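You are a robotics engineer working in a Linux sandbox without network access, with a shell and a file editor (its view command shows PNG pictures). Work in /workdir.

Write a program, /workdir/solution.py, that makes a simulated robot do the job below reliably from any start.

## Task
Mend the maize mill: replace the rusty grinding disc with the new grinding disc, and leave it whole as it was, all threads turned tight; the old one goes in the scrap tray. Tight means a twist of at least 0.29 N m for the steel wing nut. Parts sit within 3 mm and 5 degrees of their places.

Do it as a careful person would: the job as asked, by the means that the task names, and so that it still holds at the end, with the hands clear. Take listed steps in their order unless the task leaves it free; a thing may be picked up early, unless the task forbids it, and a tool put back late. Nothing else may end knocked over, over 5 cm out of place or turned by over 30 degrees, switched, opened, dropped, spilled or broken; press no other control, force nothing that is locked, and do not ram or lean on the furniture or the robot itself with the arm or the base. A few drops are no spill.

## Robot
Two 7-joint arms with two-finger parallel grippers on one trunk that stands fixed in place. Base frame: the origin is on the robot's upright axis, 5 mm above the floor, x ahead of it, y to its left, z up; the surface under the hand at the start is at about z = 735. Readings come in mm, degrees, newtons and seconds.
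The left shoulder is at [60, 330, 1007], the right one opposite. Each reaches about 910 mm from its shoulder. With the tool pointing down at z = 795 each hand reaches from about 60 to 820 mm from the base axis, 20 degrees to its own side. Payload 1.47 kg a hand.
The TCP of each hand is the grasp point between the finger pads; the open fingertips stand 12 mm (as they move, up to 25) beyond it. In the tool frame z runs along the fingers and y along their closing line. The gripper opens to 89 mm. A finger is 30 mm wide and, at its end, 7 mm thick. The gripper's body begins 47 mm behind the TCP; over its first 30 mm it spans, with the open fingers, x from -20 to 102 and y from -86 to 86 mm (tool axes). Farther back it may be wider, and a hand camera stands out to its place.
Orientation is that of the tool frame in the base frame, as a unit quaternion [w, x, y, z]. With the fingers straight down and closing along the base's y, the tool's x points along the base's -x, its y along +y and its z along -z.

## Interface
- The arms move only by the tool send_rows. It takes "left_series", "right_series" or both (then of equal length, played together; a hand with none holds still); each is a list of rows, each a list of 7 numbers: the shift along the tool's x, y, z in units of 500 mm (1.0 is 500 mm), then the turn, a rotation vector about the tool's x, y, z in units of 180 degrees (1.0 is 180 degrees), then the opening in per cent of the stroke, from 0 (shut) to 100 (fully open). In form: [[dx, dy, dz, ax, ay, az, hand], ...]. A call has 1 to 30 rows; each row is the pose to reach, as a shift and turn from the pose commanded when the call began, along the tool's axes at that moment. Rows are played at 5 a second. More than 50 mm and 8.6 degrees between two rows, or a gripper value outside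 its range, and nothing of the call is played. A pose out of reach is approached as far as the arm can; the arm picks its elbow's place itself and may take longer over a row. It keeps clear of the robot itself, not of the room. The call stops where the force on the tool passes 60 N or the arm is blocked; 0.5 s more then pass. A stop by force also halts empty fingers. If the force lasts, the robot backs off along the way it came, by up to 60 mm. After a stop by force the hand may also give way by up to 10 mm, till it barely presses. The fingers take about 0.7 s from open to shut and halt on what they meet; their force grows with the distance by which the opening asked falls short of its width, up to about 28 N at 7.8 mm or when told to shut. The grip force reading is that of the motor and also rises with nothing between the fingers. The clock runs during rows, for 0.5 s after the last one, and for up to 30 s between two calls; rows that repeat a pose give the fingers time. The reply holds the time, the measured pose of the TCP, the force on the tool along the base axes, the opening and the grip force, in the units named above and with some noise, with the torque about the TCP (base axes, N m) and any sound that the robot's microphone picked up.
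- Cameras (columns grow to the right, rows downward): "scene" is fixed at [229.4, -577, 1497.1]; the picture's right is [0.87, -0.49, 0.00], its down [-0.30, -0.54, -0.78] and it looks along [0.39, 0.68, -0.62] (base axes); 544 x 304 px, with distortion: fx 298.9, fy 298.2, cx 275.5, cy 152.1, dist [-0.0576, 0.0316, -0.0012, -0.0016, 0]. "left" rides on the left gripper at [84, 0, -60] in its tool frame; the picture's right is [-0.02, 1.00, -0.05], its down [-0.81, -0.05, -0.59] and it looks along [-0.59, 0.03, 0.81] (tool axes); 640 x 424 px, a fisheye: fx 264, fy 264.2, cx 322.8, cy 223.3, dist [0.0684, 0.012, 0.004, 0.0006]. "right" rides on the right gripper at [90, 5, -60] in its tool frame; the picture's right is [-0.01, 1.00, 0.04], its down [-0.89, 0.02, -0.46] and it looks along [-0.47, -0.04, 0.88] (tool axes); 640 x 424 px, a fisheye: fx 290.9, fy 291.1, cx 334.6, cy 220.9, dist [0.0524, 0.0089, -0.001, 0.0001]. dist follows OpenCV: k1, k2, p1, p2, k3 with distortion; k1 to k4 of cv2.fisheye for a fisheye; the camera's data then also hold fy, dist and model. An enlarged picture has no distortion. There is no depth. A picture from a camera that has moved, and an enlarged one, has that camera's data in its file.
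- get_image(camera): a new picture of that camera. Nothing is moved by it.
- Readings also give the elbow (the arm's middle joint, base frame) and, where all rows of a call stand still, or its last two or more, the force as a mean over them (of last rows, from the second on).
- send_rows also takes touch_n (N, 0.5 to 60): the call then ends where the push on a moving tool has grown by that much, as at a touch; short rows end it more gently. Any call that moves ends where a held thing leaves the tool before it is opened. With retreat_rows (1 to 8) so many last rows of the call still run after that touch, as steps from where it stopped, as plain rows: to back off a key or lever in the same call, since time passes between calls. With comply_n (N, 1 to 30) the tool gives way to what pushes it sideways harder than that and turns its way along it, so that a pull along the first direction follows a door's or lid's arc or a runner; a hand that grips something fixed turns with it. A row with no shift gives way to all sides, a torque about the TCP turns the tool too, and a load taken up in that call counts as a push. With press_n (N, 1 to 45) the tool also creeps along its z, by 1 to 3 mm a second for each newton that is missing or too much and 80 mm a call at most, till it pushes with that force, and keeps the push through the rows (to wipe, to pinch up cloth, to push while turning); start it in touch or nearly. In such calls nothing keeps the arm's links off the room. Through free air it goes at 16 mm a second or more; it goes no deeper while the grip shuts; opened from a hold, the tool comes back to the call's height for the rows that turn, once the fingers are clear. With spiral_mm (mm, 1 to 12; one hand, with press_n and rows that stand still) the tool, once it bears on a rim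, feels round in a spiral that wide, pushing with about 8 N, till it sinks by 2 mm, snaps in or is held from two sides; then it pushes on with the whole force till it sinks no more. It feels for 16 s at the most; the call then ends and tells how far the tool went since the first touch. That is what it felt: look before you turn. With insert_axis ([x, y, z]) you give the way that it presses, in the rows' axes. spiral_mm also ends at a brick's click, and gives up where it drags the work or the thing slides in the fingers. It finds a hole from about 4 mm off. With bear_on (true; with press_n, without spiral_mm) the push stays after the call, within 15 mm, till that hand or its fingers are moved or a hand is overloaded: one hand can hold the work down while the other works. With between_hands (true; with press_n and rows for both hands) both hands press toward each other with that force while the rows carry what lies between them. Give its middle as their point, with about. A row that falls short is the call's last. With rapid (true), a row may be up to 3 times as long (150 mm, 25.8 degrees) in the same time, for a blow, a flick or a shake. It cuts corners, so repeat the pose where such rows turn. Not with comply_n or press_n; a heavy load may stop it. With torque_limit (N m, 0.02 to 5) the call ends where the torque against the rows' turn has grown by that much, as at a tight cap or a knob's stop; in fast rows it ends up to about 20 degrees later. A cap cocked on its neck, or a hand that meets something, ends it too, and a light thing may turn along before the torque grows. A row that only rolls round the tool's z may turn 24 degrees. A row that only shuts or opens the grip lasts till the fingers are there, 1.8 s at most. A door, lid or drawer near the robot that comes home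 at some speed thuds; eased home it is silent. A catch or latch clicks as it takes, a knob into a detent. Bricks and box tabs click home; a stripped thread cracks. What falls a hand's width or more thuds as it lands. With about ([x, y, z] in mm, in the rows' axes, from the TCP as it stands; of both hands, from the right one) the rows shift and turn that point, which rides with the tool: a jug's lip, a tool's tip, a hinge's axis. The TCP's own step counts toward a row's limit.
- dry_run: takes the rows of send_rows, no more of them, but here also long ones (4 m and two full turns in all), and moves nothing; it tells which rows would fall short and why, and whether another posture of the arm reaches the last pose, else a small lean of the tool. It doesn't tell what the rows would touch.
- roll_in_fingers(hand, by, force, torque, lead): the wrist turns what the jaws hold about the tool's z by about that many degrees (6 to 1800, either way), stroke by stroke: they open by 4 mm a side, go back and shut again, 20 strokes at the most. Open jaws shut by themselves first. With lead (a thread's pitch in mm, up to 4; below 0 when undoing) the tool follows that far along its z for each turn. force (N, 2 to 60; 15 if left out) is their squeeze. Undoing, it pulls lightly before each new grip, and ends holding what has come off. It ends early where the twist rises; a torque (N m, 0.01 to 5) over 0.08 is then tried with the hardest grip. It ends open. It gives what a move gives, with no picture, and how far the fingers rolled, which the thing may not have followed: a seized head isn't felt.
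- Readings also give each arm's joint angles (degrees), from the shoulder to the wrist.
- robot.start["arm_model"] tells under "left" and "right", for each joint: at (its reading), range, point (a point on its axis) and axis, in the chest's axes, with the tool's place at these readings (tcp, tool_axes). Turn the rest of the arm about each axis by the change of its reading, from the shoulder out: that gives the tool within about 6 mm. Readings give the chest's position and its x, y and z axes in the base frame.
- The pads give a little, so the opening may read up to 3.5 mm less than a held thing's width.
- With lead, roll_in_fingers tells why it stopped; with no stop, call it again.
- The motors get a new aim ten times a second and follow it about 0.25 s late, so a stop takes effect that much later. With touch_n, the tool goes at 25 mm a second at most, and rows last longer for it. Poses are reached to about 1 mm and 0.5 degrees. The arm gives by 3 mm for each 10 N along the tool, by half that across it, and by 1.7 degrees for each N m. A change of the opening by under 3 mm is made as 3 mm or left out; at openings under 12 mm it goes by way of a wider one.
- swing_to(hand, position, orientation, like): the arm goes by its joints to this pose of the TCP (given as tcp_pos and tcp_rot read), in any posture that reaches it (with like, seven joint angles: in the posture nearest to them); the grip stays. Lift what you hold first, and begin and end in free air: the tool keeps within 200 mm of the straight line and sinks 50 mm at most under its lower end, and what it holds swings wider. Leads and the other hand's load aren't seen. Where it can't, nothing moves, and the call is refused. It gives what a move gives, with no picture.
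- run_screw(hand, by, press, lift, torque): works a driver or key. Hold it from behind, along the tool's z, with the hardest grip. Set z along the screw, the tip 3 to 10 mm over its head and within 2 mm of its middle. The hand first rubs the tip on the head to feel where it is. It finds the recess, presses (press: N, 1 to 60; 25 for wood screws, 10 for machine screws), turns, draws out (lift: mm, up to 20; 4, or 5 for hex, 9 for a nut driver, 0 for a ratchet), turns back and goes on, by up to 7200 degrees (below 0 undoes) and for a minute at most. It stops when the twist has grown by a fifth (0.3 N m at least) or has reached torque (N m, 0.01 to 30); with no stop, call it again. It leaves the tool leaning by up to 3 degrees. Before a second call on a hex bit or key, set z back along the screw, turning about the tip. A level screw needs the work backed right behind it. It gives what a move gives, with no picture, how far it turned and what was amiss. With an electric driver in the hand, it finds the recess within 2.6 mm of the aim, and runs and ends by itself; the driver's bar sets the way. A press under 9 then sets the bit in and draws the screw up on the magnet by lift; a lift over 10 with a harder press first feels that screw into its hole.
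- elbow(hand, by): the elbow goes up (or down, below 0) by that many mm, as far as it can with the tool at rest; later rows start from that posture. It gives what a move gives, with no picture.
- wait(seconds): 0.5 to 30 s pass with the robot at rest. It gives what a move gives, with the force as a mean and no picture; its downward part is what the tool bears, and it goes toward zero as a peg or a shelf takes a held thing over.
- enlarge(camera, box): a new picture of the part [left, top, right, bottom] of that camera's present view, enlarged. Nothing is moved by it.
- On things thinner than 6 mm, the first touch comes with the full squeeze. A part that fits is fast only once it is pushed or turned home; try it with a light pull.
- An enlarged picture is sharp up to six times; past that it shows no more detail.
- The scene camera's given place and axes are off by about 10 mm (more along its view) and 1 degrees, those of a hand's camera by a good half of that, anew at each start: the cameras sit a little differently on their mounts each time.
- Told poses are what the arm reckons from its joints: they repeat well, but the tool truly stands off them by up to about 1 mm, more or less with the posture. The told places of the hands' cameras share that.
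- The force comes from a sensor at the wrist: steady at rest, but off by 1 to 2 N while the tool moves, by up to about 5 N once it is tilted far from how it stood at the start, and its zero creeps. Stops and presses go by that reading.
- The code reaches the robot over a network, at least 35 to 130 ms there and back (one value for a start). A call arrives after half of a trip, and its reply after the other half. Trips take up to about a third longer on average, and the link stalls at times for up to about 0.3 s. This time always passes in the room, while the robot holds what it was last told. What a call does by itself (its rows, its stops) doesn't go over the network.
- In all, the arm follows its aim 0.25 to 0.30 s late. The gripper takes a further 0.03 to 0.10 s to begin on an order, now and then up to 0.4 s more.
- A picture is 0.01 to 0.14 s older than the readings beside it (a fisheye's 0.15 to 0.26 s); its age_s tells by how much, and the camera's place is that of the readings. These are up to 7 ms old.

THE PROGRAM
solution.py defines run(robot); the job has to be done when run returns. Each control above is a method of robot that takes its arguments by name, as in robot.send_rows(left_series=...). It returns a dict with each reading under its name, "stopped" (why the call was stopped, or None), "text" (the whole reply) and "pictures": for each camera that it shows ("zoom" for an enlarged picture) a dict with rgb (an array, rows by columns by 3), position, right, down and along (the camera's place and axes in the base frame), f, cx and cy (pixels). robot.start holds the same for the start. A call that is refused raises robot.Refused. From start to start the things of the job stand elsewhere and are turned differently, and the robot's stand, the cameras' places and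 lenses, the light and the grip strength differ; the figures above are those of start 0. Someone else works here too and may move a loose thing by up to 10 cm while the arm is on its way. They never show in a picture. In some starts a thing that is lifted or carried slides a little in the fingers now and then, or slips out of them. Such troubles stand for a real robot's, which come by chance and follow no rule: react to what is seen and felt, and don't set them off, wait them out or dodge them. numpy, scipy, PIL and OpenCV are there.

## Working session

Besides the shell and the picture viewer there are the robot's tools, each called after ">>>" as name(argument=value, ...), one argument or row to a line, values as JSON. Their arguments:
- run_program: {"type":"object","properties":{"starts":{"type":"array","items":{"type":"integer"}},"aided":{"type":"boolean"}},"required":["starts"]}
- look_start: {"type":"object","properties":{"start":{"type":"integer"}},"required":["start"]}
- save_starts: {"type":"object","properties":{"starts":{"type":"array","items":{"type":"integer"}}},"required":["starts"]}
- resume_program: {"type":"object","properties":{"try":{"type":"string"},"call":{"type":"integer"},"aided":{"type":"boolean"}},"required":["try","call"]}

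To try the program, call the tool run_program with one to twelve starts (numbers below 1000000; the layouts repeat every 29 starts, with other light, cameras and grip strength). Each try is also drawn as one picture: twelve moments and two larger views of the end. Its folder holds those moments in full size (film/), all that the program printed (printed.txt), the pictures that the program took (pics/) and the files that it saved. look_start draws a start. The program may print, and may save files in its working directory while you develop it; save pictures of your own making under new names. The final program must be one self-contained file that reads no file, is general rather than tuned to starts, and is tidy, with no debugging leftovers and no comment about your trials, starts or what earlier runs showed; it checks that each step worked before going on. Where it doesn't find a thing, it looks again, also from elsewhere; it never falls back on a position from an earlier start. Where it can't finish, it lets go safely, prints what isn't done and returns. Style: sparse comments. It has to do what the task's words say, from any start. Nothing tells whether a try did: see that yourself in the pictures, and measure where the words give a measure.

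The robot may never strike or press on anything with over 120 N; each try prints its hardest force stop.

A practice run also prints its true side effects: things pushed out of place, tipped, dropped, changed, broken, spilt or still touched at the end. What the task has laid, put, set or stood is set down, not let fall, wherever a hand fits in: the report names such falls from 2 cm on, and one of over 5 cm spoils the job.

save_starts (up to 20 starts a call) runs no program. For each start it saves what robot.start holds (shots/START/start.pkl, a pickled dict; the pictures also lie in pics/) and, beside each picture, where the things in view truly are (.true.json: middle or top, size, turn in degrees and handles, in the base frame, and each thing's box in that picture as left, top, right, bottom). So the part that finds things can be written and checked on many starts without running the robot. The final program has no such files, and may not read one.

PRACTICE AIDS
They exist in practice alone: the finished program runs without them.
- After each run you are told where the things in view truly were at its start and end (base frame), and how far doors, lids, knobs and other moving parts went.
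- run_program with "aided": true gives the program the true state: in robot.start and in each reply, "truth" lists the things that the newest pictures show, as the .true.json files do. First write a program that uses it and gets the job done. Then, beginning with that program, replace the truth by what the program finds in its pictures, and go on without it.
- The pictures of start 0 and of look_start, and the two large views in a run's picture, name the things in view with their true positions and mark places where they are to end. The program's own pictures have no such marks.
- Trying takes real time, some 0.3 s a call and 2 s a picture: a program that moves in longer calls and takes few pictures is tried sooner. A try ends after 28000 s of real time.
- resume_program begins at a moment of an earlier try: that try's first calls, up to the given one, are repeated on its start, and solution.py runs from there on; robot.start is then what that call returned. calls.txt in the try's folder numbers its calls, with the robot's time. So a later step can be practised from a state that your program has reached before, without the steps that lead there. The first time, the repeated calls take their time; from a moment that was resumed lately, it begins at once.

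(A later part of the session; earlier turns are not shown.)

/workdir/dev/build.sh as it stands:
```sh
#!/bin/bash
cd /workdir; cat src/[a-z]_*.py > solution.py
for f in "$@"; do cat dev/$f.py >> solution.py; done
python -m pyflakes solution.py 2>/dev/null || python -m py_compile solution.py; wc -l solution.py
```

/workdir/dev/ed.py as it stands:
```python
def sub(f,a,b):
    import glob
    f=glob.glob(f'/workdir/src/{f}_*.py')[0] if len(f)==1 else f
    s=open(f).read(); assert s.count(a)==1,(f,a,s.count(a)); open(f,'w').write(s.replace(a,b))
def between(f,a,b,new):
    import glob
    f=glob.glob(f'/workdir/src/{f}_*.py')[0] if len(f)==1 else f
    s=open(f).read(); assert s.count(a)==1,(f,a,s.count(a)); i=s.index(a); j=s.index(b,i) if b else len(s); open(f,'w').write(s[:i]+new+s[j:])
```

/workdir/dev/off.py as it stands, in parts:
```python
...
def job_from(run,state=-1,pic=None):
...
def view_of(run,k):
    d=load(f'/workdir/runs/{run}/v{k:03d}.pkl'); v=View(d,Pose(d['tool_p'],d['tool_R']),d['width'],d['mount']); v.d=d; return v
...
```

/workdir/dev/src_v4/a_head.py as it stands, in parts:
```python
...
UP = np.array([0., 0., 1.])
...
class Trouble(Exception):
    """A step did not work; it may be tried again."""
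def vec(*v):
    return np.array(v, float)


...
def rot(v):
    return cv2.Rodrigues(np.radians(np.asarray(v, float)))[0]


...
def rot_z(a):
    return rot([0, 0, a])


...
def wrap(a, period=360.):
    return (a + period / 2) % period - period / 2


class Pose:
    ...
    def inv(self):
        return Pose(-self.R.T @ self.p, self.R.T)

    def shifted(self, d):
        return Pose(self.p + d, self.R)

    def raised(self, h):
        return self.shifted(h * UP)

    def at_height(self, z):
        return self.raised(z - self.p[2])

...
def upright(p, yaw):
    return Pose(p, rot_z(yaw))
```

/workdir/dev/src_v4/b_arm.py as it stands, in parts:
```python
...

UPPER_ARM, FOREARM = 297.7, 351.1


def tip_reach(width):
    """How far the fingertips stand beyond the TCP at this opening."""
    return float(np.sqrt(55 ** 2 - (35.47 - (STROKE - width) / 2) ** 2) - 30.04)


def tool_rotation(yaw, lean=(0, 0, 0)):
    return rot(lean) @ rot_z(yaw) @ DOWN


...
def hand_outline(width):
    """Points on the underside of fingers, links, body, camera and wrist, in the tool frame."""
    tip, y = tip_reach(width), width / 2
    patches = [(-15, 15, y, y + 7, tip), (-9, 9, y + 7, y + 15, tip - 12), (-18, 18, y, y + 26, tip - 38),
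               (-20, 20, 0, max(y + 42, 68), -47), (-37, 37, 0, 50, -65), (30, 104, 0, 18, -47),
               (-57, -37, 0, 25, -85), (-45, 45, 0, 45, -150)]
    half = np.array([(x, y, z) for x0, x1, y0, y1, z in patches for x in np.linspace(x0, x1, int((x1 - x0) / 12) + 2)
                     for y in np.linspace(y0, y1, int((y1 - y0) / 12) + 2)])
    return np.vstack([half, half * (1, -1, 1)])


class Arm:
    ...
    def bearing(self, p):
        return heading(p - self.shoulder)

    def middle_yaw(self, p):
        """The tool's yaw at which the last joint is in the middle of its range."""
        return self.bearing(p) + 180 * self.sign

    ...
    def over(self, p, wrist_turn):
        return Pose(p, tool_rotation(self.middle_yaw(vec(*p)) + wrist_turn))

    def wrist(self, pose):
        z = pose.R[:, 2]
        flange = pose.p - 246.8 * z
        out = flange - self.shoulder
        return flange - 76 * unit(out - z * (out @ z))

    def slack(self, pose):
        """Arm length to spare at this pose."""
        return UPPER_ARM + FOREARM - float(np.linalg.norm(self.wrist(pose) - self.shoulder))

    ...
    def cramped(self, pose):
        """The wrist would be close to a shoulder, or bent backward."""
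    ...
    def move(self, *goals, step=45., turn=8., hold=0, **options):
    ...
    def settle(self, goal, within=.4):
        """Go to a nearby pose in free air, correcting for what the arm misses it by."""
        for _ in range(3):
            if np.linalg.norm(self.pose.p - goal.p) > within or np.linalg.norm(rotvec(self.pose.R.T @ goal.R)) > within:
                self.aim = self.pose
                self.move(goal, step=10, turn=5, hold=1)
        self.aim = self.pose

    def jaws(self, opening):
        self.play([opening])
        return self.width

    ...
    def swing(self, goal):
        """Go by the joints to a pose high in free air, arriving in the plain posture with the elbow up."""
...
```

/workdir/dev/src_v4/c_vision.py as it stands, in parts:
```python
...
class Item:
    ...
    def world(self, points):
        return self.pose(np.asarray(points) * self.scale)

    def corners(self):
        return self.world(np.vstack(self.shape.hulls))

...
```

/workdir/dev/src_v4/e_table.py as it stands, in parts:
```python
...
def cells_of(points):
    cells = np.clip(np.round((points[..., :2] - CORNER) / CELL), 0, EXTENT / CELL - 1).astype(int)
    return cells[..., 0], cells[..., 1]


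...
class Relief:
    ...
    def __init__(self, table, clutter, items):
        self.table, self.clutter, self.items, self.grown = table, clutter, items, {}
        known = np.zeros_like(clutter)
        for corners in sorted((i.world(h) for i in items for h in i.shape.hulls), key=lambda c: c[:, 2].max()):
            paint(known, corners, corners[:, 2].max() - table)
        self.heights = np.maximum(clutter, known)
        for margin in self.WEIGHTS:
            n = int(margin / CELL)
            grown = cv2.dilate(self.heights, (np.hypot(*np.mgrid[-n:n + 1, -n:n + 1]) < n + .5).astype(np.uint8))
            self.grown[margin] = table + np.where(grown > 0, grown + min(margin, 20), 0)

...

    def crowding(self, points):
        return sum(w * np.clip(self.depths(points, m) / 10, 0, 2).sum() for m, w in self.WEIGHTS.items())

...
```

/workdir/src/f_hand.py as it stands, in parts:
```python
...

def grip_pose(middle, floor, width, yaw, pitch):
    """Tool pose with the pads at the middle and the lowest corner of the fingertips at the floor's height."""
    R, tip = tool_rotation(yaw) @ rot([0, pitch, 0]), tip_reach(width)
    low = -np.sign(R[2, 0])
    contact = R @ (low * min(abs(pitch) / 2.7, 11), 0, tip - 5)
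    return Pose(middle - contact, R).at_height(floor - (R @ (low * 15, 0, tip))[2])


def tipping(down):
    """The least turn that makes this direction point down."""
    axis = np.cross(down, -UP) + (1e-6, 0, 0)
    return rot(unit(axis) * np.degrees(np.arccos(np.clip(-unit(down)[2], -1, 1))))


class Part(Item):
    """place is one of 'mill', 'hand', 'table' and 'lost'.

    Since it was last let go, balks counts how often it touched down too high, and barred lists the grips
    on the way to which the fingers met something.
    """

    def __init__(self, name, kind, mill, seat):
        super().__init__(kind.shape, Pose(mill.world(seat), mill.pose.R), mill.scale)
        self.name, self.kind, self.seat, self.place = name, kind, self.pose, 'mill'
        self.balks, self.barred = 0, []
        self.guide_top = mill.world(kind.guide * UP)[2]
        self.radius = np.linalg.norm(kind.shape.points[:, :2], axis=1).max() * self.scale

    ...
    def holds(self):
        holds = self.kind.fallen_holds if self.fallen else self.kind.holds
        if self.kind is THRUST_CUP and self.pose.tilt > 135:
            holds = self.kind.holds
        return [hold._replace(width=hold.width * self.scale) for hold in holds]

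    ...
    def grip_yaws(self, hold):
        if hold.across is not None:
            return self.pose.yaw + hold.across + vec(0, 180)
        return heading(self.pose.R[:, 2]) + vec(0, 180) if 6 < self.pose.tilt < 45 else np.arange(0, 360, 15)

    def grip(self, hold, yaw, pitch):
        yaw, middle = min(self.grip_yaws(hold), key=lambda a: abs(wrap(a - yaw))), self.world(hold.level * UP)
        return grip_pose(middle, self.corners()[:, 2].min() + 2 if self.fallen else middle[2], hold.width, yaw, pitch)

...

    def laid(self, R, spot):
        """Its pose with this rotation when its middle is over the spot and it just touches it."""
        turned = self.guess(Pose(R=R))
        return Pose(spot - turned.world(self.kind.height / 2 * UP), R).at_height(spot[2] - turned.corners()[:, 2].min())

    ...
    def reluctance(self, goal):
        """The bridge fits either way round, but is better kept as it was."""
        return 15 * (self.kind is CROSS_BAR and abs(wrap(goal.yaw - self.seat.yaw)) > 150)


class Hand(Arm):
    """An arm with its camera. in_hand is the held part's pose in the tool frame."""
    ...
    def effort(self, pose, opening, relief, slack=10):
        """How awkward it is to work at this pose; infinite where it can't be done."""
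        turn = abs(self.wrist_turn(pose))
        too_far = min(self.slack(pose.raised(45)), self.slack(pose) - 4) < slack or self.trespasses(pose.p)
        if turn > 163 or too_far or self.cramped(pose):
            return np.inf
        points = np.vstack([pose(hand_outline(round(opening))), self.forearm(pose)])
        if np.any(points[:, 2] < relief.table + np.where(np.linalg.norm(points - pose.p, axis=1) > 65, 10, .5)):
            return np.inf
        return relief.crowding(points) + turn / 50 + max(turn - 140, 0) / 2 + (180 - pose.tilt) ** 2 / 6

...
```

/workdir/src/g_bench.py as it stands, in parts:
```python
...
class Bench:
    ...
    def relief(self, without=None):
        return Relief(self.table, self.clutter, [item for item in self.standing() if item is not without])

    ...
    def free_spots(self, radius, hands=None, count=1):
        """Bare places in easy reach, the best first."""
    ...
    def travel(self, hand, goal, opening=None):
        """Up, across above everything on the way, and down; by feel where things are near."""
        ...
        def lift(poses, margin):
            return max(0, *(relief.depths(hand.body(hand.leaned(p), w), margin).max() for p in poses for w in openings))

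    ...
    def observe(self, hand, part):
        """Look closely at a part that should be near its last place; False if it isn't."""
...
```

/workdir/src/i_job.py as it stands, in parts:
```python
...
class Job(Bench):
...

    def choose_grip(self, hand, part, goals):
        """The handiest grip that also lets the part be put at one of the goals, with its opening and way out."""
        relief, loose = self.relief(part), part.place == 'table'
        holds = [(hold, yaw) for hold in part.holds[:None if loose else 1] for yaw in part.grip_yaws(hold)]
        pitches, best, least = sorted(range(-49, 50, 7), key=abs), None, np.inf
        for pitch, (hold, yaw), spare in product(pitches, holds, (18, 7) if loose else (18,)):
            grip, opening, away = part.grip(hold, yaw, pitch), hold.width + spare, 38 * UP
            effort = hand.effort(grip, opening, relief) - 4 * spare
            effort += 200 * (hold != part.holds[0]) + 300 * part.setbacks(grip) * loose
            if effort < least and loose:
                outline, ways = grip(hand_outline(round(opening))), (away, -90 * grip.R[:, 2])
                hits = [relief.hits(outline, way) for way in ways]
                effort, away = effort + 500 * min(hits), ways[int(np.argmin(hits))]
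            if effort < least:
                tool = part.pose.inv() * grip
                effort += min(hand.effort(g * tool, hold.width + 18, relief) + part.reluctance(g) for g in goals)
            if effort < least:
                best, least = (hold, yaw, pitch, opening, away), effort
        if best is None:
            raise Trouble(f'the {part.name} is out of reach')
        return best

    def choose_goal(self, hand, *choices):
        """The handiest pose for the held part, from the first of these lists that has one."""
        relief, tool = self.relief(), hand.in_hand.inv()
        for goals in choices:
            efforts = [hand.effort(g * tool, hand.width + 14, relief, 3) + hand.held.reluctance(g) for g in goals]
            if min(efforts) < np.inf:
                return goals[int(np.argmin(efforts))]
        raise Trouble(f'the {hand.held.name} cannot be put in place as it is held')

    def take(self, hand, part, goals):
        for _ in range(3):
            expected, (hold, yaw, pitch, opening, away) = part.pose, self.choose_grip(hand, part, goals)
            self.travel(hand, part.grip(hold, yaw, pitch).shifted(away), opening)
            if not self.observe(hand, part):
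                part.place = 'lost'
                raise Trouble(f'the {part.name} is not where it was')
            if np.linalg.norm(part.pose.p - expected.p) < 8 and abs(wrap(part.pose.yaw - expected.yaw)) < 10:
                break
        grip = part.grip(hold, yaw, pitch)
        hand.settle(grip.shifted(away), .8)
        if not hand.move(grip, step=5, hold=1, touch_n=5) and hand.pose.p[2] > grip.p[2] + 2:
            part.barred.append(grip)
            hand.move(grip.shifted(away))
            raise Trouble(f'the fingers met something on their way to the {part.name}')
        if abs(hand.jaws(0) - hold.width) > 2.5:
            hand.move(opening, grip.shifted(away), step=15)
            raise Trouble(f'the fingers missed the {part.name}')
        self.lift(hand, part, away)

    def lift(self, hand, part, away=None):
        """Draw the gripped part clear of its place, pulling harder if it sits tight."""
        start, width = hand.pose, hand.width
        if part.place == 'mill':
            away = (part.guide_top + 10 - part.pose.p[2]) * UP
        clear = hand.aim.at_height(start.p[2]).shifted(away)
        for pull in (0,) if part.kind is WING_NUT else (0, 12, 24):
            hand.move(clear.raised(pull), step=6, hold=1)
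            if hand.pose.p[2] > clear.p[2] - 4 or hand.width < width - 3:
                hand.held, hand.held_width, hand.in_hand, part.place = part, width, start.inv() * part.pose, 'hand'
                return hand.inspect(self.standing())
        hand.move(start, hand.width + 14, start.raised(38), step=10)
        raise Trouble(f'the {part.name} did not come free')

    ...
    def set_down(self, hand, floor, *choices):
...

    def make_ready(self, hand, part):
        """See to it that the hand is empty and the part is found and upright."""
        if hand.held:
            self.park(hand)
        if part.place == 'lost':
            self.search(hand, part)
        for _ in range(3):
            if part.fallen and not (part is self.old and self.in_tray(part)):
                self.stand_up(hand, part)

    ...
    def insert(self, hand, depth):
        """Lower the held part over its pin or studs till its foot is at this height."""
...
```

```bash
cd /workdir && T=$(grep "DROP brass" runs/033_start150/log.txt | awk '{print $1}'); dev/G 033_start150 $T 9999 '= (grip|seen)|TROUBLE|DROP|> (stand_up|park|search)|NEWPL|touch_n' 200 | head -26; echo;  T=$(grep "DROP bridge" runs/033_start151/log.txt | tail -1| awk '{print $1}'); dev/G 033_start151 $T 9999  | head -10; grep "= mill" runs/033_start15[01]/log.txt | cut -c1-130
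```

```text
 893.7 422 DROP brass cup [576.9, 143.7, 959.8]
 898.7 423 TROUBLE the brass cup slipped out of the fingers
 898.7 423 > search left brass cup
 905.0 426 = seen False brass cup score 0.00 [576. 143.6 929.3] y-23.0 t0.4 TRUE d [-13. -36.4 190.3] y-19.0 t180
 945.9 445 = seen True brass cup score 0.83 [588.6 180.9 756. ] y0.0 t180.0 TRUE d [-0.4 0.9 17. ] y-19.0 t180
 945.9 445 = seen None brass cup score 0.83 [588.6 180.9 756. ] y0.0 t180.0 TRUE d [-0.4 0.9 17. ] y-19.0 t180
 945.9 445 > stand_up left brass cup
 945.9 445 = grip ((23.1), 4.2, None), (315), -14, (41.1), ([ 0., 0., 38.]))
 954.7 448 = seen True brass cup score 0.82 [588.8 180.7 755.7] y0.0 t180.0 TRUE d [-0.2 0.7 16.7] y-19.0 t180
 957.1 449 . send l 9 {'touch_n': 5} [589.9, 180.6, 778.1] w 40.9 f [0.3, 0.0, 0.8] / stopped in row 8 (left hand): the force on the tool changed by as much as was asked; the commanded pose now lies o
 957.9 450 TROUBLE the fingers met something on their way to the brass cup
 957.9 450 > stand_up left brass cup
 957.9 450 = grip ((23.1), 4.2, None), (315), -7, (41.1), ([ 0., 0., 38.]))
 964.1 453 . send l 4 {'touch_n': 5} [587.8, 180.7, 804.2] w 40.9 f [0.1, -0.4, 0.9] 
 964.1 454 = seen True brass cup score 0.80 [588.7 180.4 755.4] y0.0 t180.0 TRUE d [-0.3 0.4 16.4] y-19.0 t180
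 967.5 456 . send l 9 {'touch_n': 5} [588.4, 179.8, 779.9] w 40.9 f [-0.8, -0.6, 2.4] / stopped in row 8 (left hand): the force on the tool changed by as much as was asked; the commanded pose now lies
 968.2 457 TROUBLE the fingers met something on their way to the brass cup
 968.2 457 > stand_up left brass cup
 968.2 457 = grip ((23.1), 4.2, None), (315), -7, (41.1), ([ 0., 0., 38.]))
 974.3 460 . send l 4 {'touch_n': 5} [589.5, 180.3, 803.9] w 40.9 f [0.1, -0.3, 1.1] 
 974.3 461 = seen True brass cup score 0.80 [588.7 180.3 755.6] y0.0 t180.0 TRUE d [-0.3 0.3 16.6] y-19.0 t180
 976.5 462 . send l 9 {'touch_n': 5} [588.9, 180.8, 779.7] w 40.9 f [-0.7, -0.4, 3.2] / stopped in row 8 (left hand): the force on the tool changed by as much as was asked; the commanded pose now lies
 977.3 463 TROUBLE the fingers met something on their way to the brass cup
 977.3 463 > stand_up left brass cup
 977.3 463 = grip ((23.1), 4.2, None), (300), -21, (41.1), ([ 0., 0., 38.]))
 985.1 466 . send l 9 {'touch_n': 5} [589.3, 180.4, 805.9] w 40.9 f [0.2, -0.7, 1.2] 

1089.9 537 = held bridge score 0.92 in_hand [ 0.44 0.11 65. ] axis [-0.31 -0.37] yaw 0.0 [426.5 -4.9 787.1] y-41.9 t0.5 TRUE d [-0.5 0.1 0.1] y-132.0 t0
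1089.9 537 DROP bridge [427.7, -4.8, 1002.8]
1093.8 538 TROUBLE the bridge slipped out of the fingers
1093.8 538 > search left bridge
1105.2 544 = seen True bridge score 0.69 [430.8 -11.6 756.1] y-39.3 t84.8 TRUE d [15.8 21.4 8.1] y51.0 t90
1105.2 544 = seen None bridge score 0.69 [430.8 -11.6 756.1] y-39.3 t84.8 TRUE d [15.8 21.4 8.1] y51.0 t90
1105.2 544 > stand_up left bridge
1105.2 544 TROUBLE the bridge is out of reach
1105.2 544 > stand_up left bridge
1105.2 544 TROUBLE the bridge is out of reach
runs/033_start150/log.txt: 118.0  61 = mill [652.7 108.5 738.4] y-1.1 t0.0 s 0.9694 table 738.6 mounts [-13.07  -4.18   8.55   0.0
runs/033_start151/log.txt: 104.3  59 = mill [640.6  68.7 748.8] y5.1 t0.0 s 0.9541 table 748.9 mounts [-4.96 -4.94  1.05  0.33 -0.
```

```bash
cd /workdir/dev && cat t38.py; python t38.py 2>&1 | tail -60
```

```text
from off import *
import re
for f in sorted(glob.glob('/workdir/runs/0[123]*/log.txt')):
    run=f.split('/')[3]; L=open(f).read().split('\n'); g=None; pic=None; seen=None
    for i,l in enumerate(L):
        l=l.replace('np.float64','').replace('np.int64','')
        if '= grip' in l:
            m=re.search(r'\), (-?\d+), \(?[\d.]+\)?, array',l); g=m and int(m.group(1)); seen=None
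        elif ' pic ' in l: pic=int(l.split()[-1])
        elif '= seen True' in l and 'nut' in l and g is not None:
            t=float(re.search(r' t([\d.]+)',l).group(1)); seen=(l,pic,t) if t>45 else None
        elif seen and re.search(r'send l 1 ',l):
            w=float(re.search(r' w ([\d.]+)',l).group(1)); p=np.array(eval(re.search(r'\[[^]]*\]',l).group(0)))
            try:
                d=load(f'/workdir/runs/{run}/v{seen[1]:03d}.pkl'); it=d['items'][1 if 'near' in seen[0] else 2]
                print(run,l.split()[0],'pitch',g,'tilt',round(seen[2]),'roll',round(np.degrees(np.arcsin(it[2][2,0]))),'dw %.1f'%(w-41.6*it[3]),'pic',seen[1])
            except Exception as e: pass
            seen=g=None
020_start20 595.8 pitch 0 tilt 180 roll 0 dw 0.2 pic 48
020_start20 627.8 pitch 49 tilt 176 roll 0 dw 0.2 pic 52
020_start20 650.4 pitch 0 tilt 102 roll 10 dw 0.2 pic 56
020_start20 680.0 pitch 42 tilt 102 roll 10 dw 0.2 pic 60
020_start23 248.4 pitch -14 tilt 103 roll -9 dw 17.9 pic 35
020_start23 259.7 pitch -14 tilt 104 roll -11 dw 17.9 pic 36
020_start23 430.1 pitch 0 tilt 102 roll 9 dw 0.3 pic 50
020_start23 456.8 pitch -28 tilt 103 roll 10 dw 0.3 pic 54
020_start3 302.8 pitch 0 tilt 102 roll -9 dw 0.4 pic 34
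020_start3 325.9 pitch 49 tilt 102 roll -10 dw 0.4 pic 38
020_start3 827.4 pitch 0 tilt 121 roll 0 dw 0.4 pic 57
020_start9 281.9 pitch 0 tilt 103 roll 1 dw 0.2 pic 33
020_start9 303.5 pitch 0 tilt 121 roll -2 dw 0.2 pic 37
020_start9 334.6 pitch 28 tilt 102 roll 10 dw 0.2 pic 41
024_start327 269.4 pitch 0 tilt 102 roll -9 dw 0.4 pic 35
024_start327 295.9 pitch 42 tilt 102 roll -10 dw 0.4 pic 39
025_start345 414.4 pitch 14 tilt 121 roll -5 dw 0.5 pic 39
025_start345 447.1 pitch -28 tilt 104 roll -10 dw 0.5 pic 43
030_start391 304.7 pitch 0 tilt 103 roll -11 dw 0.5 pic 38
030_start391 339.0 pitch 49 tilt 102 roll -11 dw 0.5 pic 42
030_start391 529.0 pitch 0 tilt 103 roll 7 dw 0.5 pic 59
030_start391 562.4 pitch 49 tilt 102 roll 9 dw 0.5 pic 63
033_start140 966.0 pitch 0 tilt 103 roll 7 dw 0.3 pic 99
033_start140 998.9 pitch 49 tilt 102 roll 10 dw 17.8 pic 103
033_start140 1014.0 pitch 0 tilt 104 roll 10 dw 0.3 pic 104
033_start140 1038.7 pitch -28 tilt 104 roll 10 dw -38.4 pic 108
033_start141 1284.8 pitch 0 tilt 102 roll -10 dw 0.4 pic 125
033_start141 1319.6 pitch 49 tilt 102 roll -10 dw -13.9 pic 129
033_start141 1337.8 pitch 0 tilt 103 roll -9 dw 0.4 pic 130
033_start141 1368.2 pitch -28 tilt 102 roll -9 dw 0.4 pic 134
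033_start142 819.8 pitch 0 tilt 180 roll 0 dw 0.2 pic 98
033_start142 866.1 pitch 0 tilt 104 roll 10 dw 0.2 pic 104
033_start142 910.4 pitch 0 tilt 121 roll 1 dw 0.2 pic 109
033_start142 972.5 pitch 0 tilt 103 roll 10 dw 0.2 pic 120
033_start142 999.2 pitch -28 tilt 104 roll 9 dw -23.0 pic 124
033_start143 428.8 pitch 0 tilt 102 roll 7 dw -21.6 pic 41
033_start143 462.1 pitch 42 tilt 102 roll 10 dw 0.4 pic 45
033_start144 289.2 pitch 0 tilt 121 roll 0 dw 0.2 pic 38
033_start144 315.6 pitch 42 tilt 121 roll 0 dw 0.2 pic 42
033_start145 306.5 pitch 0 tilt 104 roll 10 dw 0.3 pic 35
033_start145 332.6 pitch -28 tilt 104 roll 10 dw -44.2 pic 39
033_start145 394.6 pitch 0 tilt 102 roll 10 dw 0.3 pic 50
033_start145 426.9 pitch 42 tilt 102 roll 10 dw 17.9 pic 54
033_start145 443.7 pitch 0 tilt 103 roll 12 dw 0.3 pic 55
033_start145 472.4 pitch -28 tilt 104 roll 9 dw -13.5 pic 59
033_start145 539.2 pitch 0 tilt 102 roll -10 dw 0.3 pic 70
033_start145 568.4 pitch 42 tilt 102 roll -10 dw -39.7 pic 74
033_start146 589.2 pitch -7 tilt 122 roll -1 dw 0.7 pic 43
033_start146 622.9 pitch 28 tilt 103 roll 10 dw 0.7 pic 47
033_start146 1352.5 pitch 0 tilt 102 roll 10 dw 0.4 pic 134
033_start146 1391.2 pitch 0 tilt 121 roll 1 dw 0.4 pic 138
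033_start146 1428.1 pitch 0 tilt 103 roll -10 dw 0.4 pic 142
033_start146 1457.4 pitch -28 tilt 103 roll -10 dw 0.7 pic 146
033_start149 883.0 pitch 0 tilt 102 roll -10 dw 0.6 pic 93
033_start149 943.7 pitch 0 tilt 102 roll 10 dw 0.6 pic 103
033_start149 972.9 pitch 42 tilt 102 roll 10 dw 0.6 pic 107
033_start149 1035.4 pitch 0 tilt 102 roll -10 dw 0.6 pic 118
033_start149 1066.4 pitch 42 tilt 102 roll -10 dw -28.5 pic 122
033_start151 268.3 pitch 0 tilt 102 roll 10 dw 0.3 pic 35
033_start151 298.3 pitch 49 tilt 103 roll 10 dw 0.3 pic 39
```

```bash
cd /workdir && grep -A8 "> feel_table" runs/033_start151/log.txt | cut -c1-150; cat > dev/exp2.py <<'E'


def run(robot):
    h = Hand(robot, 'left')
    spot = vec(SPOT)
    h.swing(h.over([*spot[:2], 1000], 90))
    h.move(h.over(spot + 60 * UP, 90), 42, hold=1)
    yaw = h.middle_yaw(spot) + 90
    for pitch in (0, 14, 28, 45, -28, -45, 0):
        g = grip_pose(spot, spot[2], 42, yaw, pitch)
        h.move(g.raised(25), g.raised(6), hold=2)
        zs = []
        for d in np.arange(2.5, -4.1, -.8):
            h.move(g.raised(d), hold=3)
            low = h.pose([(x, y, tip_reach(h.width)) for x in (-15, 15) for y in (-21, 21)])[:, 2].min() - spot[2]
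            zs.append((round(float(low), 1), round(float(h.force[2]), 1)))
        print(pitch, zs)
        h.move(g.raised(25))
E
```

```text
  37.9  31  > feel_table left
  37.9  31   > travel left [436.  -56.  794.2] 20
  52.4  32    . send l 9  [437.5, -55.4, 1130.2] w 20.5 f [0.2, 0.1, 0.1] m [-0.02, 0.02, -0.01] q [34, 15, 13, 70, -3, 94, 2] 
  55.1  33    . send l 10  [437.2, -55.8, 794.0] w 20.5 f [-0.1, -0.1, -0.1] m [0.01, -0.01, -0.01] q [34, 27, 12, 111, -8, 42, 5] 
  58.1  34   . send l 17 {'touch_n': 4} [437.9, -56.3, 773.8] w 20.0 f [0.2, 0.0, 0.6] m [-0.03, 0.0, -0.01] q [34, 29, 11, 111, -8, 39, 5]  / stopped
  59.0  35   . send l 1  [434.9, -56.1, 814.3] w 20.5 f [-0.3, -0.7, 0.2] m [0.08, -0.06, -0.02] q [34, 24, 12, 111, -7, 44, 5] 
  59.0  35  > travel left [640.4  68.7 989.6] 88.7
  64.5  36   . send l 22  [638.1, 69.5, 1021.8] w 88.8 f [0.1, 0.1, 0.2] m [-0.01, 0.01, 0.0] q [11, 36, 22, 59, -12, 86, -133] 
  65.7  37   . send l 3  [638.3, 69.2, 1013.9] w 88.8 f [0.2, 0.3, -0.1] m [-0.06, 0.02, -0.01] q [11, 36, 22, 61, -12, 85, -133] 
```

```bash
cd /workdir && sed -i 's/vec(SPOT)/vec(436, -56, 748.9)/' dev/exp2.py && dev/build.sh exp2
```

```text
1860 solution.py
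```

>>> resume_program(
  try="033_start151",
  call=35,
  aided=true,
)

```text
start 151: the program crashed; ended at 59 s after 0 calls; force stops 0; side effects: none; picture: runs/034_start151/film.png
truly, at the start (base frame, mm): new grinding disc middle [394.0, 127.0, 759.0], turned 134.0 degrees; brass thrust cup middle [641.0, 69.0, 885.0], turned -85.0 degrees; mill bridge middle [641.0, 69.0, 910.0], turned -85.0 degrees; steel wing nut middle [576.0, 63.0, 915.0], turned 107.0 degrees; steel wing nut middle [706.0, 74.0, 914.0], turned -147.0 degrees; rusty grinding disc middle [641.0, 69.0, 866.0], turned -85.0 degrees; scrap top [651.0, -250.0, 753.0], turned -71.0 degrees; blue plastic beaker middle [547.0, 356.0, 796.0], turned 38.0 degrees
truly, at the end (base frame, mm): new grinding disc middle [394.0, 127.0, 759.0], turned 134.0 degrees; brass thrust cup middle [641.0, 69.0, 885.0], turned -85.0 degrees; mill bridge middle [641.0, 69.0, 910.0], turned -85.0 degrees; steel wing nut middle [576.0, 63.0, 915.0], turned 107.0 degrees; steel wing nut middle [706.0, 74.0, 914.0], turned -147.0 degrees; rusty grinding disc middle [641.0, 69.0, 866.0], turned -85.0 degrees; scrap top [651.0, -250.0, 753.0], turned -71.0 degrees; scrap tray middle [651.0, -250.0, 763.0], turned -71.0 degrees; blue plastic beaker middle [547.0, 356.0, 796.0], turned 38.0 degrees
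Traceback (most recent call last):
  File "solution.py", line 1846, in run
    h = Hand(robot, 'left')
  File "solution.py", line 1004, in __init__
    self.first = View(robot.start['pictures'][side], self.pose, self.width, self.mount)
                      ~~~~~~~~~~~~~~~~~~~~~~~^^^^^^
KeyError: 'left'
```

```bash
cd /workdir && sed -i "s/h = Hand(robot, 'left')/robot.start.setdefault('arm_model', {'left': {'point': [[60, 330, 0]]}}); h = Arm(robot, 'left')/" dev/exp2.py && dev/build.sh exp2
```

```text
1860 solution.py
```

>>> resume_program(
  try="033_start151",
  call=35,
  aided=true,
)

```text
start 151: the program ran to its end; ended at 175 s after 80 calls; force stops 0; side effects: none; picture: runs/035_start151/film.png
truly, at the start (base frame, mm): new grinding disc middle [394.0, 127.0, 759.0], turned 134.0 degrees; brass thrust cup middle [641.0, 69.0, 885.0], turned -85.0 degrees; mill bridge middle [641.0, 69.0, 910.0], turned -85.0 degrees; steel wing nut middle [576.0, 63.0, 915.0], turned 107.0 degrees; steel wing nut middle [706.0, 74.0, 914.0], turned -147.0 degrees; rusty grinding disc middle [641.0, 69.0, 866.0], turned -85.0 degrees; scrap top [651.0, -250.0, 753.0], turned -71.0 degrees; blue plastic beaker middle [547.0, 356.0, 796.0], turned 38.0 degrees
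truly, at the end (base frame, mm): new grinding disc middle [394.0, 127.0, 759.0], turned 134.0 degrees; brass thrust cup middle [641.0, 69.0, 885.0], turned -85.0 degrees; mill bridge middle [641.0, 69.0, 910.0], turned -85.0 degrees; steel wing nut middle [576.0, 63.0, 915.0], turned 110.0 degrees; steel wing nut middle [706.0, 74.0, 914.0], turned -147.0 degrees; rusty grinding disc middle [641.0, 69.0, 866.0], turned -85.0 degrees; scrap top [651.0, -250.0, 753.0], turned -71.0 degrees; scrap tray middle [651.0, -250.0, 763.0], turned -71.0 degrees; blue plastic beaker middle [547.0, 356.0, 796.0], turned 38.0 degrees
0 [(2.4, 0.1), (1.3, 0.1), (1.3, -0.1), (0.4, -0.1), (-0.1, 1.4), (-0.0, 2.5), (-0.3, 4.0), (-0.3, 6.3), (-0.4, 8.1)]
14 [(2.8, 0.2), (2.1, 0.0), (0.9, 0.2), (-0.3, 0.6), (-0.3, 2.9), (-0.4, 3.0), (-0.4, 5.0), (-0.3, 7.4), (-0.4, 9.1)]
28 [(2.1, 0.7), (1.1, 0.4), (1.1, 0.4), (0.2, 0.5), (-0.1, 2.6), (-0.0, 5.5), (-0.0, 5.2), (-0.1, 7.4), (-0.1, 9.6)]
45 [(2.1, 0.7), (1.0, 0.7), (0.0, 0.5), (0.0, 0.7), (-0.2, 2.8), (-0.2, 5.9), (-0.3, 7.9), (-0.3, 7.6), (-0.3, 10.0)]
-28 [(1.7, -0.4), (0.7, -0.4), (-0.2, -0.2), (-0.2, 0.3), (-0.2, 2.1), (-0.2, 4.0), (-0.3, 6.2), (-0.2, 8.1), (-0.2, 8.1)]
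-45 [(13.8, -0.8), (13.8, -0.9), (13.5, -1.0), (13.2, -1.0), (13.0, -0.6), (12.4, -0.7), (12.2, -0.5), (12.2, -0.6), (11.8, -0.5)]
0 [(1.2, -0.1), (0.2, 0.2), (-0.1, 1.8), (-0.2, 2.5), (-0.1, 4.9), (-0.1, 4.6), (-0.2, 6.6), (-0.2, 7.9), (-0.4, 9.3)]
```

```bash
cd /workdir/dev && cat > t39.py <<'E'
from off import *
j=job_from('033_start151',0); h=j.left
spot=vec(436,-56,748.9); yaw=h.middle_yaw(spot)+90
g=grip_pose(spot,spot[2],42,yaw,-45).raised(13.8)
n=j.nuts[0]; n.pose=upright(n.pose.p,107-90)
for name,pts in (('nut',n.corners()),('mill',j.mill.corners()),('bridge',j.bridge.corners())):
    q=g.inv()(pts); r=np.hypot(q[:,0],q[:,1]); k=np.argsort(r)[:3]; print(name,np.c_[q[k],r[k]].round())
print(h.wrist(g), h.slack(g), h.cramped(g))
E
python t39.py; grep -n "" ../runs/035_start151/calls.txt | sed -n '55,64p' | cut -c1-220
```

```text
nut [[  20.    5. -207.   21.]
 [  21.    2. -208.   21.]
 [  24.    8. -211.   25.]]
mill [[  34.   11. -213.   36.]
 [  34.   10. -213.   36.]
 [  34.   12. -212.   36.]]
bridge [[  38.    8. -199.   39.]
 [  38.   12. -198.   39.]
 [  39.    5. -200.   40.]]
[503.17 111.29 979.56] 153.83920051449263 False
55:55 88.7 s send_rows
56:56 90.1 s send_rows
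57:57 91.5 s send_rows
58:58 92.9 s send_rows
59:59 94.4 s send_rows
60:60 95.3 s send_rows
61:61 97.0 s send_rows
62:62 98.4 s send_rows
63:63 99.8 s send_rows
64:64 101.2 s send_rows
```

View /workdir/runs/035_start151/film.png

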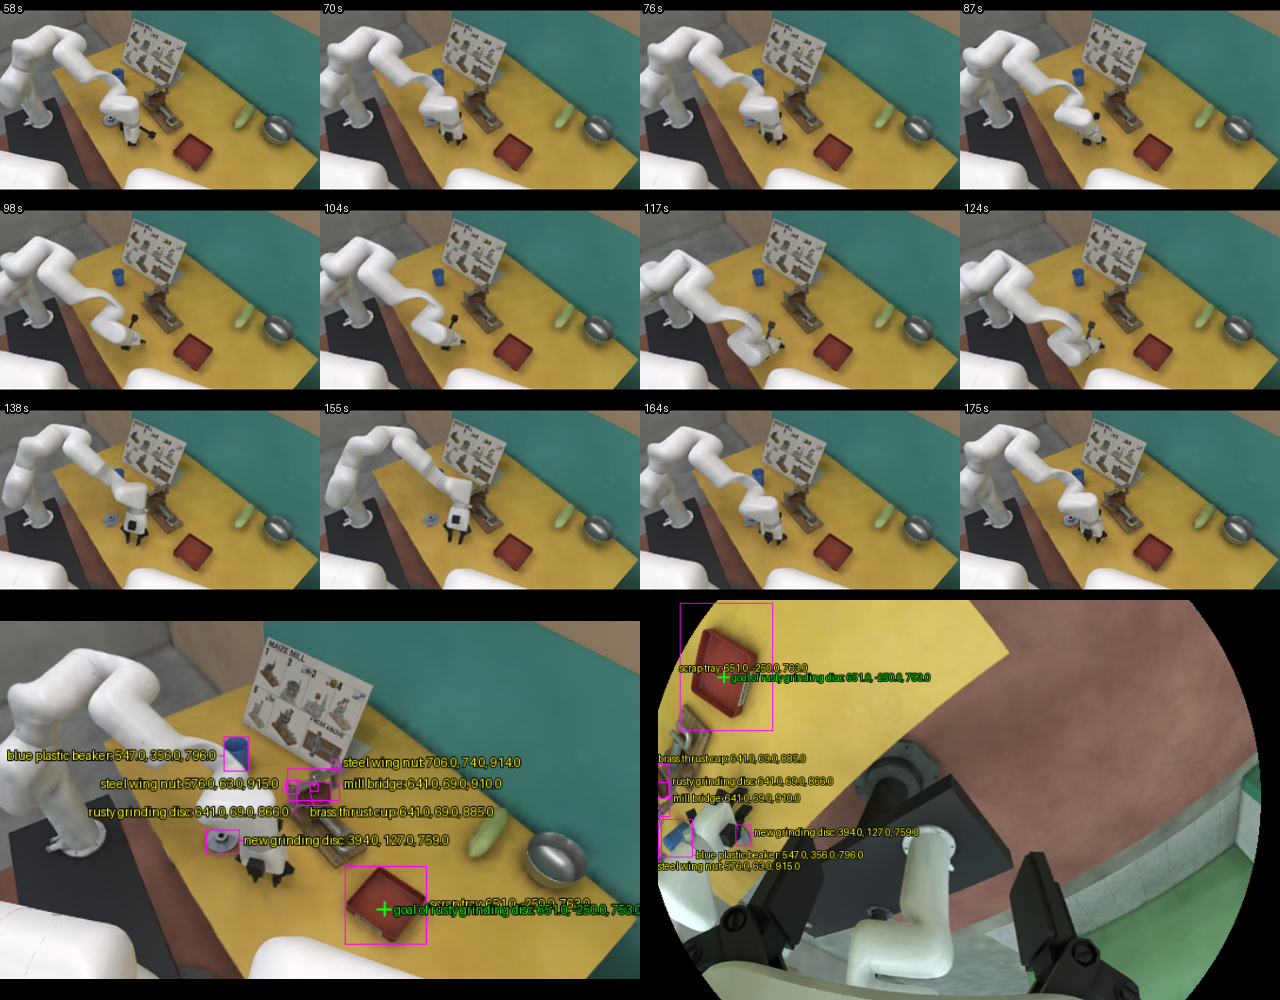

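```bash
cd /workdir/dev && grep -E "^ *(95[4-7]|96[4-8])\.[0-9]+ +[0-9]+ +pic" ../runs/033_start150/log.txt; grep -E "^ *94[0-9]\.[0-9]+ +[0-9]+ +pic" ../runs/033_start150/log.txt;  ../dev/G 033_start150 977 9999 '= grip|stopped' 150; ls ../runs/033_start150/film
```

```text
 954.7 448     pic 98
 964.1 454     pic 99
 945.9 445    pic 97
 977.3 463 = grip ((23.1), 4.2, None), (300), -21, (41.1), ([ 0., 0., 38.]))
 988.4 469 . send l 9 {'touch_n': 5} [588.9, 180.0, 780.4] w 40.9 f [-0.5, -0.1, 2.0] / stopped in row 8 (left hand): the force on the tool changed by
 989.2 470 = grip ((23.1), 4.2, None), (105), 35, (41.1), ([ 0., 0., 38.]))
1004.1 476 . send l 9 {'touch_n': 5} [588.9, 182.6, 784.4] w 40.9 f [-0.6, -0.4, 1.9] / stopped in row 7 (left hand): the force on the tool changed by
1005.0 477 = grip ((23.1), 4.2, None), (315), -7, (41.1), ([ 0., 0., 38.]))
1023.4 486 . send l 9 {'touch_n': 5} [590.1, 181.2, 777.0] w 41.2 f [1.3, 0.4, 1.8] / stopped in row 8 (left hand): the force on the tool changed by a
1024.4 487 = grip ((23.1), 4.2, None), (75), 35, (30.1), ([ 0., 0., 38.]))
1042.7 494 . send l 9 {'touch_n': 5} [589.1, 182.5, 786.0] w 29.6 f [-0.9, -1.2, 2.1] / stopped in row 7 (left hand): the force on the tool changed by
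00_0s.png
01_51s.png
02_89s.png
03_126s.png
04_178s.png
05_246s.png
06_346s.png
07_480s.png
08_665s.png
09_780s.png
10_914s.png
11_1055s.png
```

```bash
cd /workdir/dev && cat > t40.py <<'E'
from off import *
ims=[cv2.resize(view_of('033_start150',k).rgb[...,::-1],(400,400)) for k in (96,97,98)]
cv2.imwrite('s.jpg',np.hstack(ims))
E
python t40.py
```

```text
(no output)
```

View /workdir/dev/s.jpg

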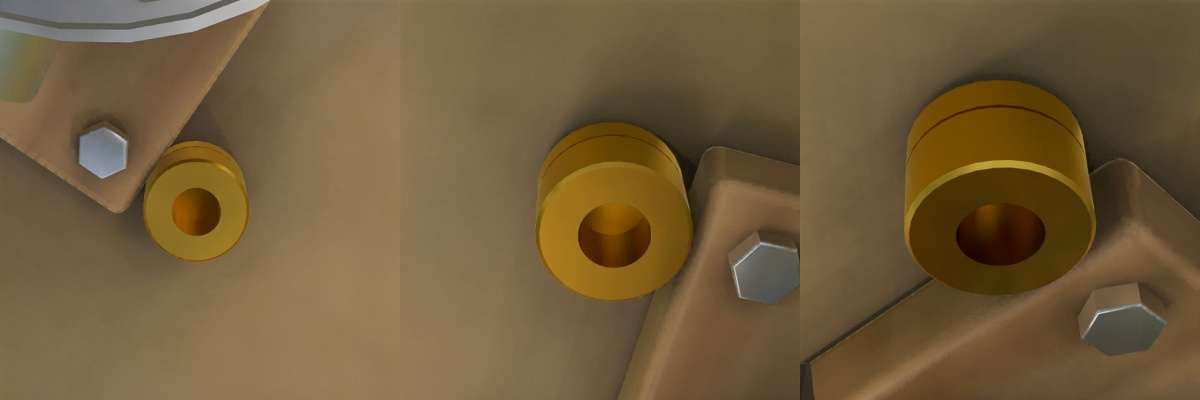

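```bash
cd /workdir && cp -r src dev/src_v5 && cat dev/ed.py && python - <<'E'
import sys; sys.path.insert(0,'dev')
from ed import *
sub('b','''    """Points on the underside of fingers, links, body, camera and wrist, in the tool frame."""''',
 '''    """Points on the underside of fingers, links, body and camera, and round the wrist, in the tool frame."""''')
sub('b','''    return np.vstack([half, half * (1, -1, 1)])''','''    return np.vstack([half, half * (1, -1, 1), WRIST])''')
sub('b','''UPPER_ARM, FOREARM = 297.7, 351.1
''','''UPPER_ARM, FOREARM = 297.7, 351.1
WRIST = np.array([rot_z(a) @ (45 if back < 210 else 58, 0, -back)
                  for back in range(110, 291, 30) for a in range(0, 360, 24)])
''')
sub('e','''        self.heights = np.maximum(clutter, known)
''','''        self.heights, self.known = np.maximum(clutter, known), table + cv2.dilate(known, np.ones((7, 7), np.uint8))
''')
sub('e','''    def crowding(self, points):''','''    def blocks(self, points):
        """Some of the points are right by a thing of known shape, or under it."""
        return np.any(points[:, 2] < self.known[cells_of(points)] + 5)

    def crowding(self, points):''')
sub('f','''        if turn > 163 or too_far or self.cramped(pose):''','''        if turn > 163 or too_far or self.cramped(pose) or relief.blocks(pose(WRIST)):''')
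between('f','def grip_pose(','def tipping(','''class Grip(NamedTuple):
    hold: Hold
    yaw: float
    pitch: float
    aside: float = 0  # from the middle of the pads toward an edge

    def pose(self, middle, floor):
        """Tool pose with the pads at the middle and the lowest corner of the fingertips at the floor's height."""
        R, tip = tool_rotation(self.yaw) @ rot([0, self.pitch, 0]), tip_reach(self.hold.width)
        low = -np.sign(R[2, 0])
        contact = R @ (np.clip(low * abs(self.pitch) / 2.7 + self.aside, -11, 11), 0, tip - 5)
        return Pose(middle - contact, R).at_height(floor - (R @ (low * 15, 0, tip))[2])


''')
E
grep -n "def tipping" -B4 -A2 src/f_hand.py
```

```text
def sub(f,a,b):
    import glob
    f=glob.glob(f'/workdir/src/{f}_*.py')[0] if len(f)==1 else f
    s=open(f).read(); assert s.count(a)==1,(f,a,s.count(a)); open(f,'w').write(s.replace(a,b))
def between(f,a,b,new):
    import glob
    f=glob.glob(f'/workdir/src/{f}_*.py')[0] if len(f)==1 else f
    s=open(f).read(); assert s.count(a)==1,(f,a,s.count(a)); i=s.index(a); j=s.index(b,i) if b else len(s); open(f,'w').write(s[:i]+new+s[j:])
39-        contact = R @ (np.clip(low * abs(self.pitch) / 2.7 + self.aside, -11, 11), 0, tip - 5)
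40-        return Pose(middle - contact, R).at_height(floor - (R @ (low * 15, 0, tip))[2])
41-
42-
43:def tipping(down):
44-    """The least turn that makes this direction point down."""
45-    axis = np.cross(down, -UP) + (1e-6, 0, 0)
```

```bash
cd /workdir && diff -r dev/src_v5 src; grep -n "grip_pose\|\.grip(" src/*.py dev/log.py dev/slip.py dev/nook.py dev/drop.py dev/topple.py
```

```text
diff -r dev/src_v5/b_arm.py src/b_arm.py
5a6,7
> WRIST = np.array([rot_z(a) @ (45 if back < 210 else 58, 0, -back)
>                   for back in range(110, 291, 30) for a in range(0, 360, 24)])
26c28
<     """Points on the underside of fingers, links, body, camera and wrist, in the tool frame."""
---
>     """Points on the underside of fingers, links, body and camera, and round the wrist, in the tool frame."""
33c35
<     return np.vstack([half, half * (1, -1, 1)])
---
>     return np.vstack([half, half * (1, -1, 1), WRIST])
diff -r dev/src_v5/e_table.py src/e_table.py
153c153
<         self.heights = np.maximum(clutter, known)
---
>         self.heights, self.known = np.maximum(clutter, known), table + cv2.dilate(known, np.ones((7, 7), np.uint8))
161a162,165
> 
>     def blocks(self, points):
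>         """Some of the points are right by a thing of known shape, or under it."""
>         return np.any(points[:, 2] < self.known[cells_of(points)] + 5)
diff -r dev/src_v5/f_hand.py src/f_hand.py
29,34c29,40
< def grip_pose(middle, floor, width, yaw, pitch):
<     """Tool pose with the pads at the middle and the lowest corner of the fingertips at the floor's height."""
<     R, tip = tool_rotation(yaw) @ rot([0, pitch, 0]), tip_reach(width)
<     low = -np.sign(R[2, 0])
<     contact = R @ (low * min(abs(pitch) / 2.7, 11), 0, tip - 5)
<     return Pose(middle - contact, R).at_height(floor - (R @ (low * 15, 0, tip))[2])
---
> class Grip(NamedTuple):
>     hold: Hold
>     yaw: float
>     pitch: float
>     aside: float = 0  # from the middle of the pads toward an edge
> 
>     def pose(self, middle, floor):
>         """Tool pose with the pads at the middle and the lowest corner of the fingertips at the floor's height."""
>         R, tip = tool_rotation(self.yaw) @ rot([0, self.pitch, 0]), tip_reach(self.hold.width)
>         low = -np.sign(R[2, 0])
>         contact = R @ (np.clip(low * abs(self.pitch) / 2.7 + self.aside, -11, 11), 0, tip - 5)
>         return Pose(middle - contact, R).at_height(floor - (R @ (low * 15, 0, tip))[2])
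176c182
<         if turn > 163 or too_far or self.cramped(pose):
---
>         if turn > 163 or too_far or self.cramped(pose) or relief.blocks(pose(WRIST)):
src/f_hand.py:85:        return grip_pose(middle, self.corners()[:, 2].min() + 2 if self.fallen else middle[2], hold.width, yaw, pitch)
src/i_job.py:42:            grip, opening, away = part.grip(hold, yaw, pitch), hold.width + spare, 38 * UP
src/i_job.py:70:            self.travel(hand, part.grip(hold, yaw, pitch).shifted(away), opening)
src/i_job.py:76:        grip = part.grip(hold, yaw, pitch)
src/i_job.py:150:            return sum(hand.effort(grip_pose(place.p, self.table + 2, part.width, place.yaw + 180, pitch),
dev/nook.py:20:    def effort(place): return sum(hand.effort(grip_pose(place.p, self.table + 2, part.width, place.yaw + 180, pitch), part.width + 18, relief) for pitch in (-28, 0, 50))
```

```bash
cd /workdir && grep -c "grip_pose" src/*.py | grep -v ":0"; python - <<'E'
import sys; sys.path.insert(0,'dev')
from ed import *
between('f','    def grip(self, hold, yaw, pitch):','    def laid(self','''    def grips(self):
        """The ways to take it, the plainest first."""
        loose = self.place == 'table'
        return [Grip(hold, yaw, pitch, aside) for aside in ((0, -16, 16) if loose else (0,))
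                for pitch in sorted(range(-14, 15, 7) if aside else range(-49, 50, 7), key=abs)
                for hold in self.holds[:None if loose else 1] for yaw in self.grip_yaws(hold)]

    def tool_pose(self, grip):
        yaw = min(self.grip_yaws(grip.hold), key=lambda a: abs(wrap(a - grip.yaw)))
        middle, lowest = self.world(grip.hold.level * UP), self.corners()[:, 2].min()
        floor = lowest + 1.5 if lowest > self.table + 3 else self.table + .7
        return grip._replace(yaw=yaw).pose(middle, floor if self.fallen else middle[2])

    def setbacks(self, tool):
        return sum(np.abs(np.diag(tool.R.T @ other.R)).min() > .95 and np.linalg.norm(tool.p - other.p) < 8
                   for other in self.barred)

''')
sub('f','''        self.guide_top = mill.world(kind.guide * UP)[2]
''','''        self.table, self.guide_top = mill.pose.p[2], mill.world(kind.guide * UP)[2]
''')
sub('f','''    Since it was last let go, balks counts how often it touched down too high, and barred lists the grips
    on the way to which the fingers met something.''','''    Since it was last let go, balks counts how often it touched down too high, and barred lists the tool poses
    at which it could not be taken.''')
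between('i','    def choose_grip(','    def choose_goal(','''    def choose_grip(self, hand, part, goals):
        """The handiest grip that also lets the part be put at one of the goals, with its opening and way out."""
        relief, loose, best, least = self.relief(part), part.place == 'table', None, np.inf
        for grip, spare in product(part.grips(), (18, 7) if loose else (18,)):
            tool, width, away = part.tool_pose(grip), grip.hold.width, 38 * UP
            effort = 200 * (grip.hold != part.holds[0]) + 250 * bool(grip.aside) + 300 * part.setbacks(tool) * loose
            effort += 4 * (18 - spare)
            if effort < least:
                effort += hand.effort(tool, width + spare, relief)
            if effort < least and loose:
                outline, ways = tool(hand_outline(round(width + spare))), (away, -90 * tool.R[:, 2])
                hits = [relief.hits(outline, way) for way in ways]
                effort, away = effort + 500 * min(hits), ways[int(np.argmin(hits))]
            if effort < least:
                held = part.pose.inv() * tool
                effort += min(hand.effort(g * held, width + 18, relief) + part.reluctance(g) for g in goals)
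            if effort < least:
                best, least = (grip, width + spare, away), effort
        if best is None:
            raise Trouble(f'the {part.name} is out of reach')
        return best

''')
between('i','    def take(self','    def lift(self','''    def take(self, hand, part, goals):
        for _ in range(3):
            expected, (grip, opening, away) = part.pose, self.choose_grip(hand, part, goals)
            self.travel(hand, part.tool_pose(grip).shifted(away), opening)
            if not self.observe(hand, part):
                part.place = 'lost'
                raise Trouble(f'the {part.name} is not where it was')
            if np.linalg.norm(part.pose.p - expected.p) < 8 and abs(wrap(part.pose.yaw - expected.yaw)) < 10:
                break
        tool = part.tool_pose(grip)
        hand.settle(tool.shifted(away), .8)
        arrived = hand.move(tool, step=5, hold=1, touch_n=5) or hand.pose.p[2] < tool.p[2] + 2
        if not arrived or abs(hand.jaws(0) - grip.hold.width) > 2.5:
            part.barred.append(tool)
            hand.move(opening, tool.shifted(away), step=15)
            raise Trouble(f'the fingers {"missed" if arrived else "met something on their way to"} the {part.name}')
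        self.lift(hand, part, away)

''')
between('i','''        def effort(place):
            return sum(hand.effort(grip_pose''','    def make_ready(','''        def effort(place):
            tools = [Grip(part.holds[0], place.yaw + 180, pitch).pose(place.p, self.table + 1) for pitch in (-28, 0, 50)]
            return sum(hand.effort(tool, part.width + 18, relief) for tool in tools)

        places = sorted((upright(spot, hand.bearing(spot) + a) for spot in self.free_spots(part.radius, count=30)
                         for a in (-120, -90, 90, 120)), key=effort)
        level = rot_z(-part.pose.yaw) @ part.pose.R
        across = rot_z(-90 if level[1, 2] > 0 else 90) @ level
        for R, height in ((across, 5), (rot([0, -78, 0]) @ across, 9)):
            goals = [part.laid(place.R @ R, place.p + height * UP) for place in places[:8]]
            self.take(hand, part, goals)
            self.set_down(hand, self.table, *([goal] for goal in goals))

''')
E
sed -n '/def on_guide/,/def look_for_tray/p' src/g_bench.py | head -24; grep -n "seat" runs/033_start144/log.txt | head -3 | cut -c1-150; grep "= mill" runs/033_start144/log.txt | cut -c1-100
```

```text
src/f_hand.py:1
src/i_job.py:1
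    def on_guide(self, hand, part):
        """Look for the part anywhere along its pin or stud."""
        self.hover(hand, part.seat.at_height(part.guide_top).p)
        poses = [p for z in np.arange(part.seat.p[2], part.guide_top + 1, 4.5) for p in
                 ([part.seat.at_height(z)] if part.kind is CROSS_BAR else part.turned(part.seat.at_height(z)))]
        view = hand.zoom([part.guess(p).corners() for p in (poses[0], poses[-1])], 8)
        play = 1, 1, 3, 2, 2, 15 * bool(part.kind.symmetry)
        found = best_fit([part.guess(p, play) for p in poses], [view], (4, 3), self.standing())
        part.score = found.score
        if found.score > GOOD_FIT:
            part.pose, part.place = found.pose, 'mill'
        return found.score > GOOD_FIT

    def search(self, hand, part):
        """Look where the part was last, then round that place and on the mill's board, then from farther off."""
        part.place = 'lost'
        last = self.tops(part.world(part.kind.height / 2 * UP))[-1]
        if self.on_guide(hand, part) if np.hypot(*(last - part.seat.p)[:2]) < 50 else self.identify(hand, part, last):
            return
        board = sorted(self.base.world([(0, 18, 0), (0, -114, 0)]), key=lambda p: np.linalg.norm(p - last))
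        views, tried = [], []
        for distance, middle in product((60, 200), [last, *board]):
            wide, close = self.views_of(hand, middle, distance)
            views += wide
 104.4  58 = mill [626.2 -27.2 731.4] y-6.4 t0.0 s 0.9753 table 731.7 mounts [-11.56  -1.87  11.41  
```

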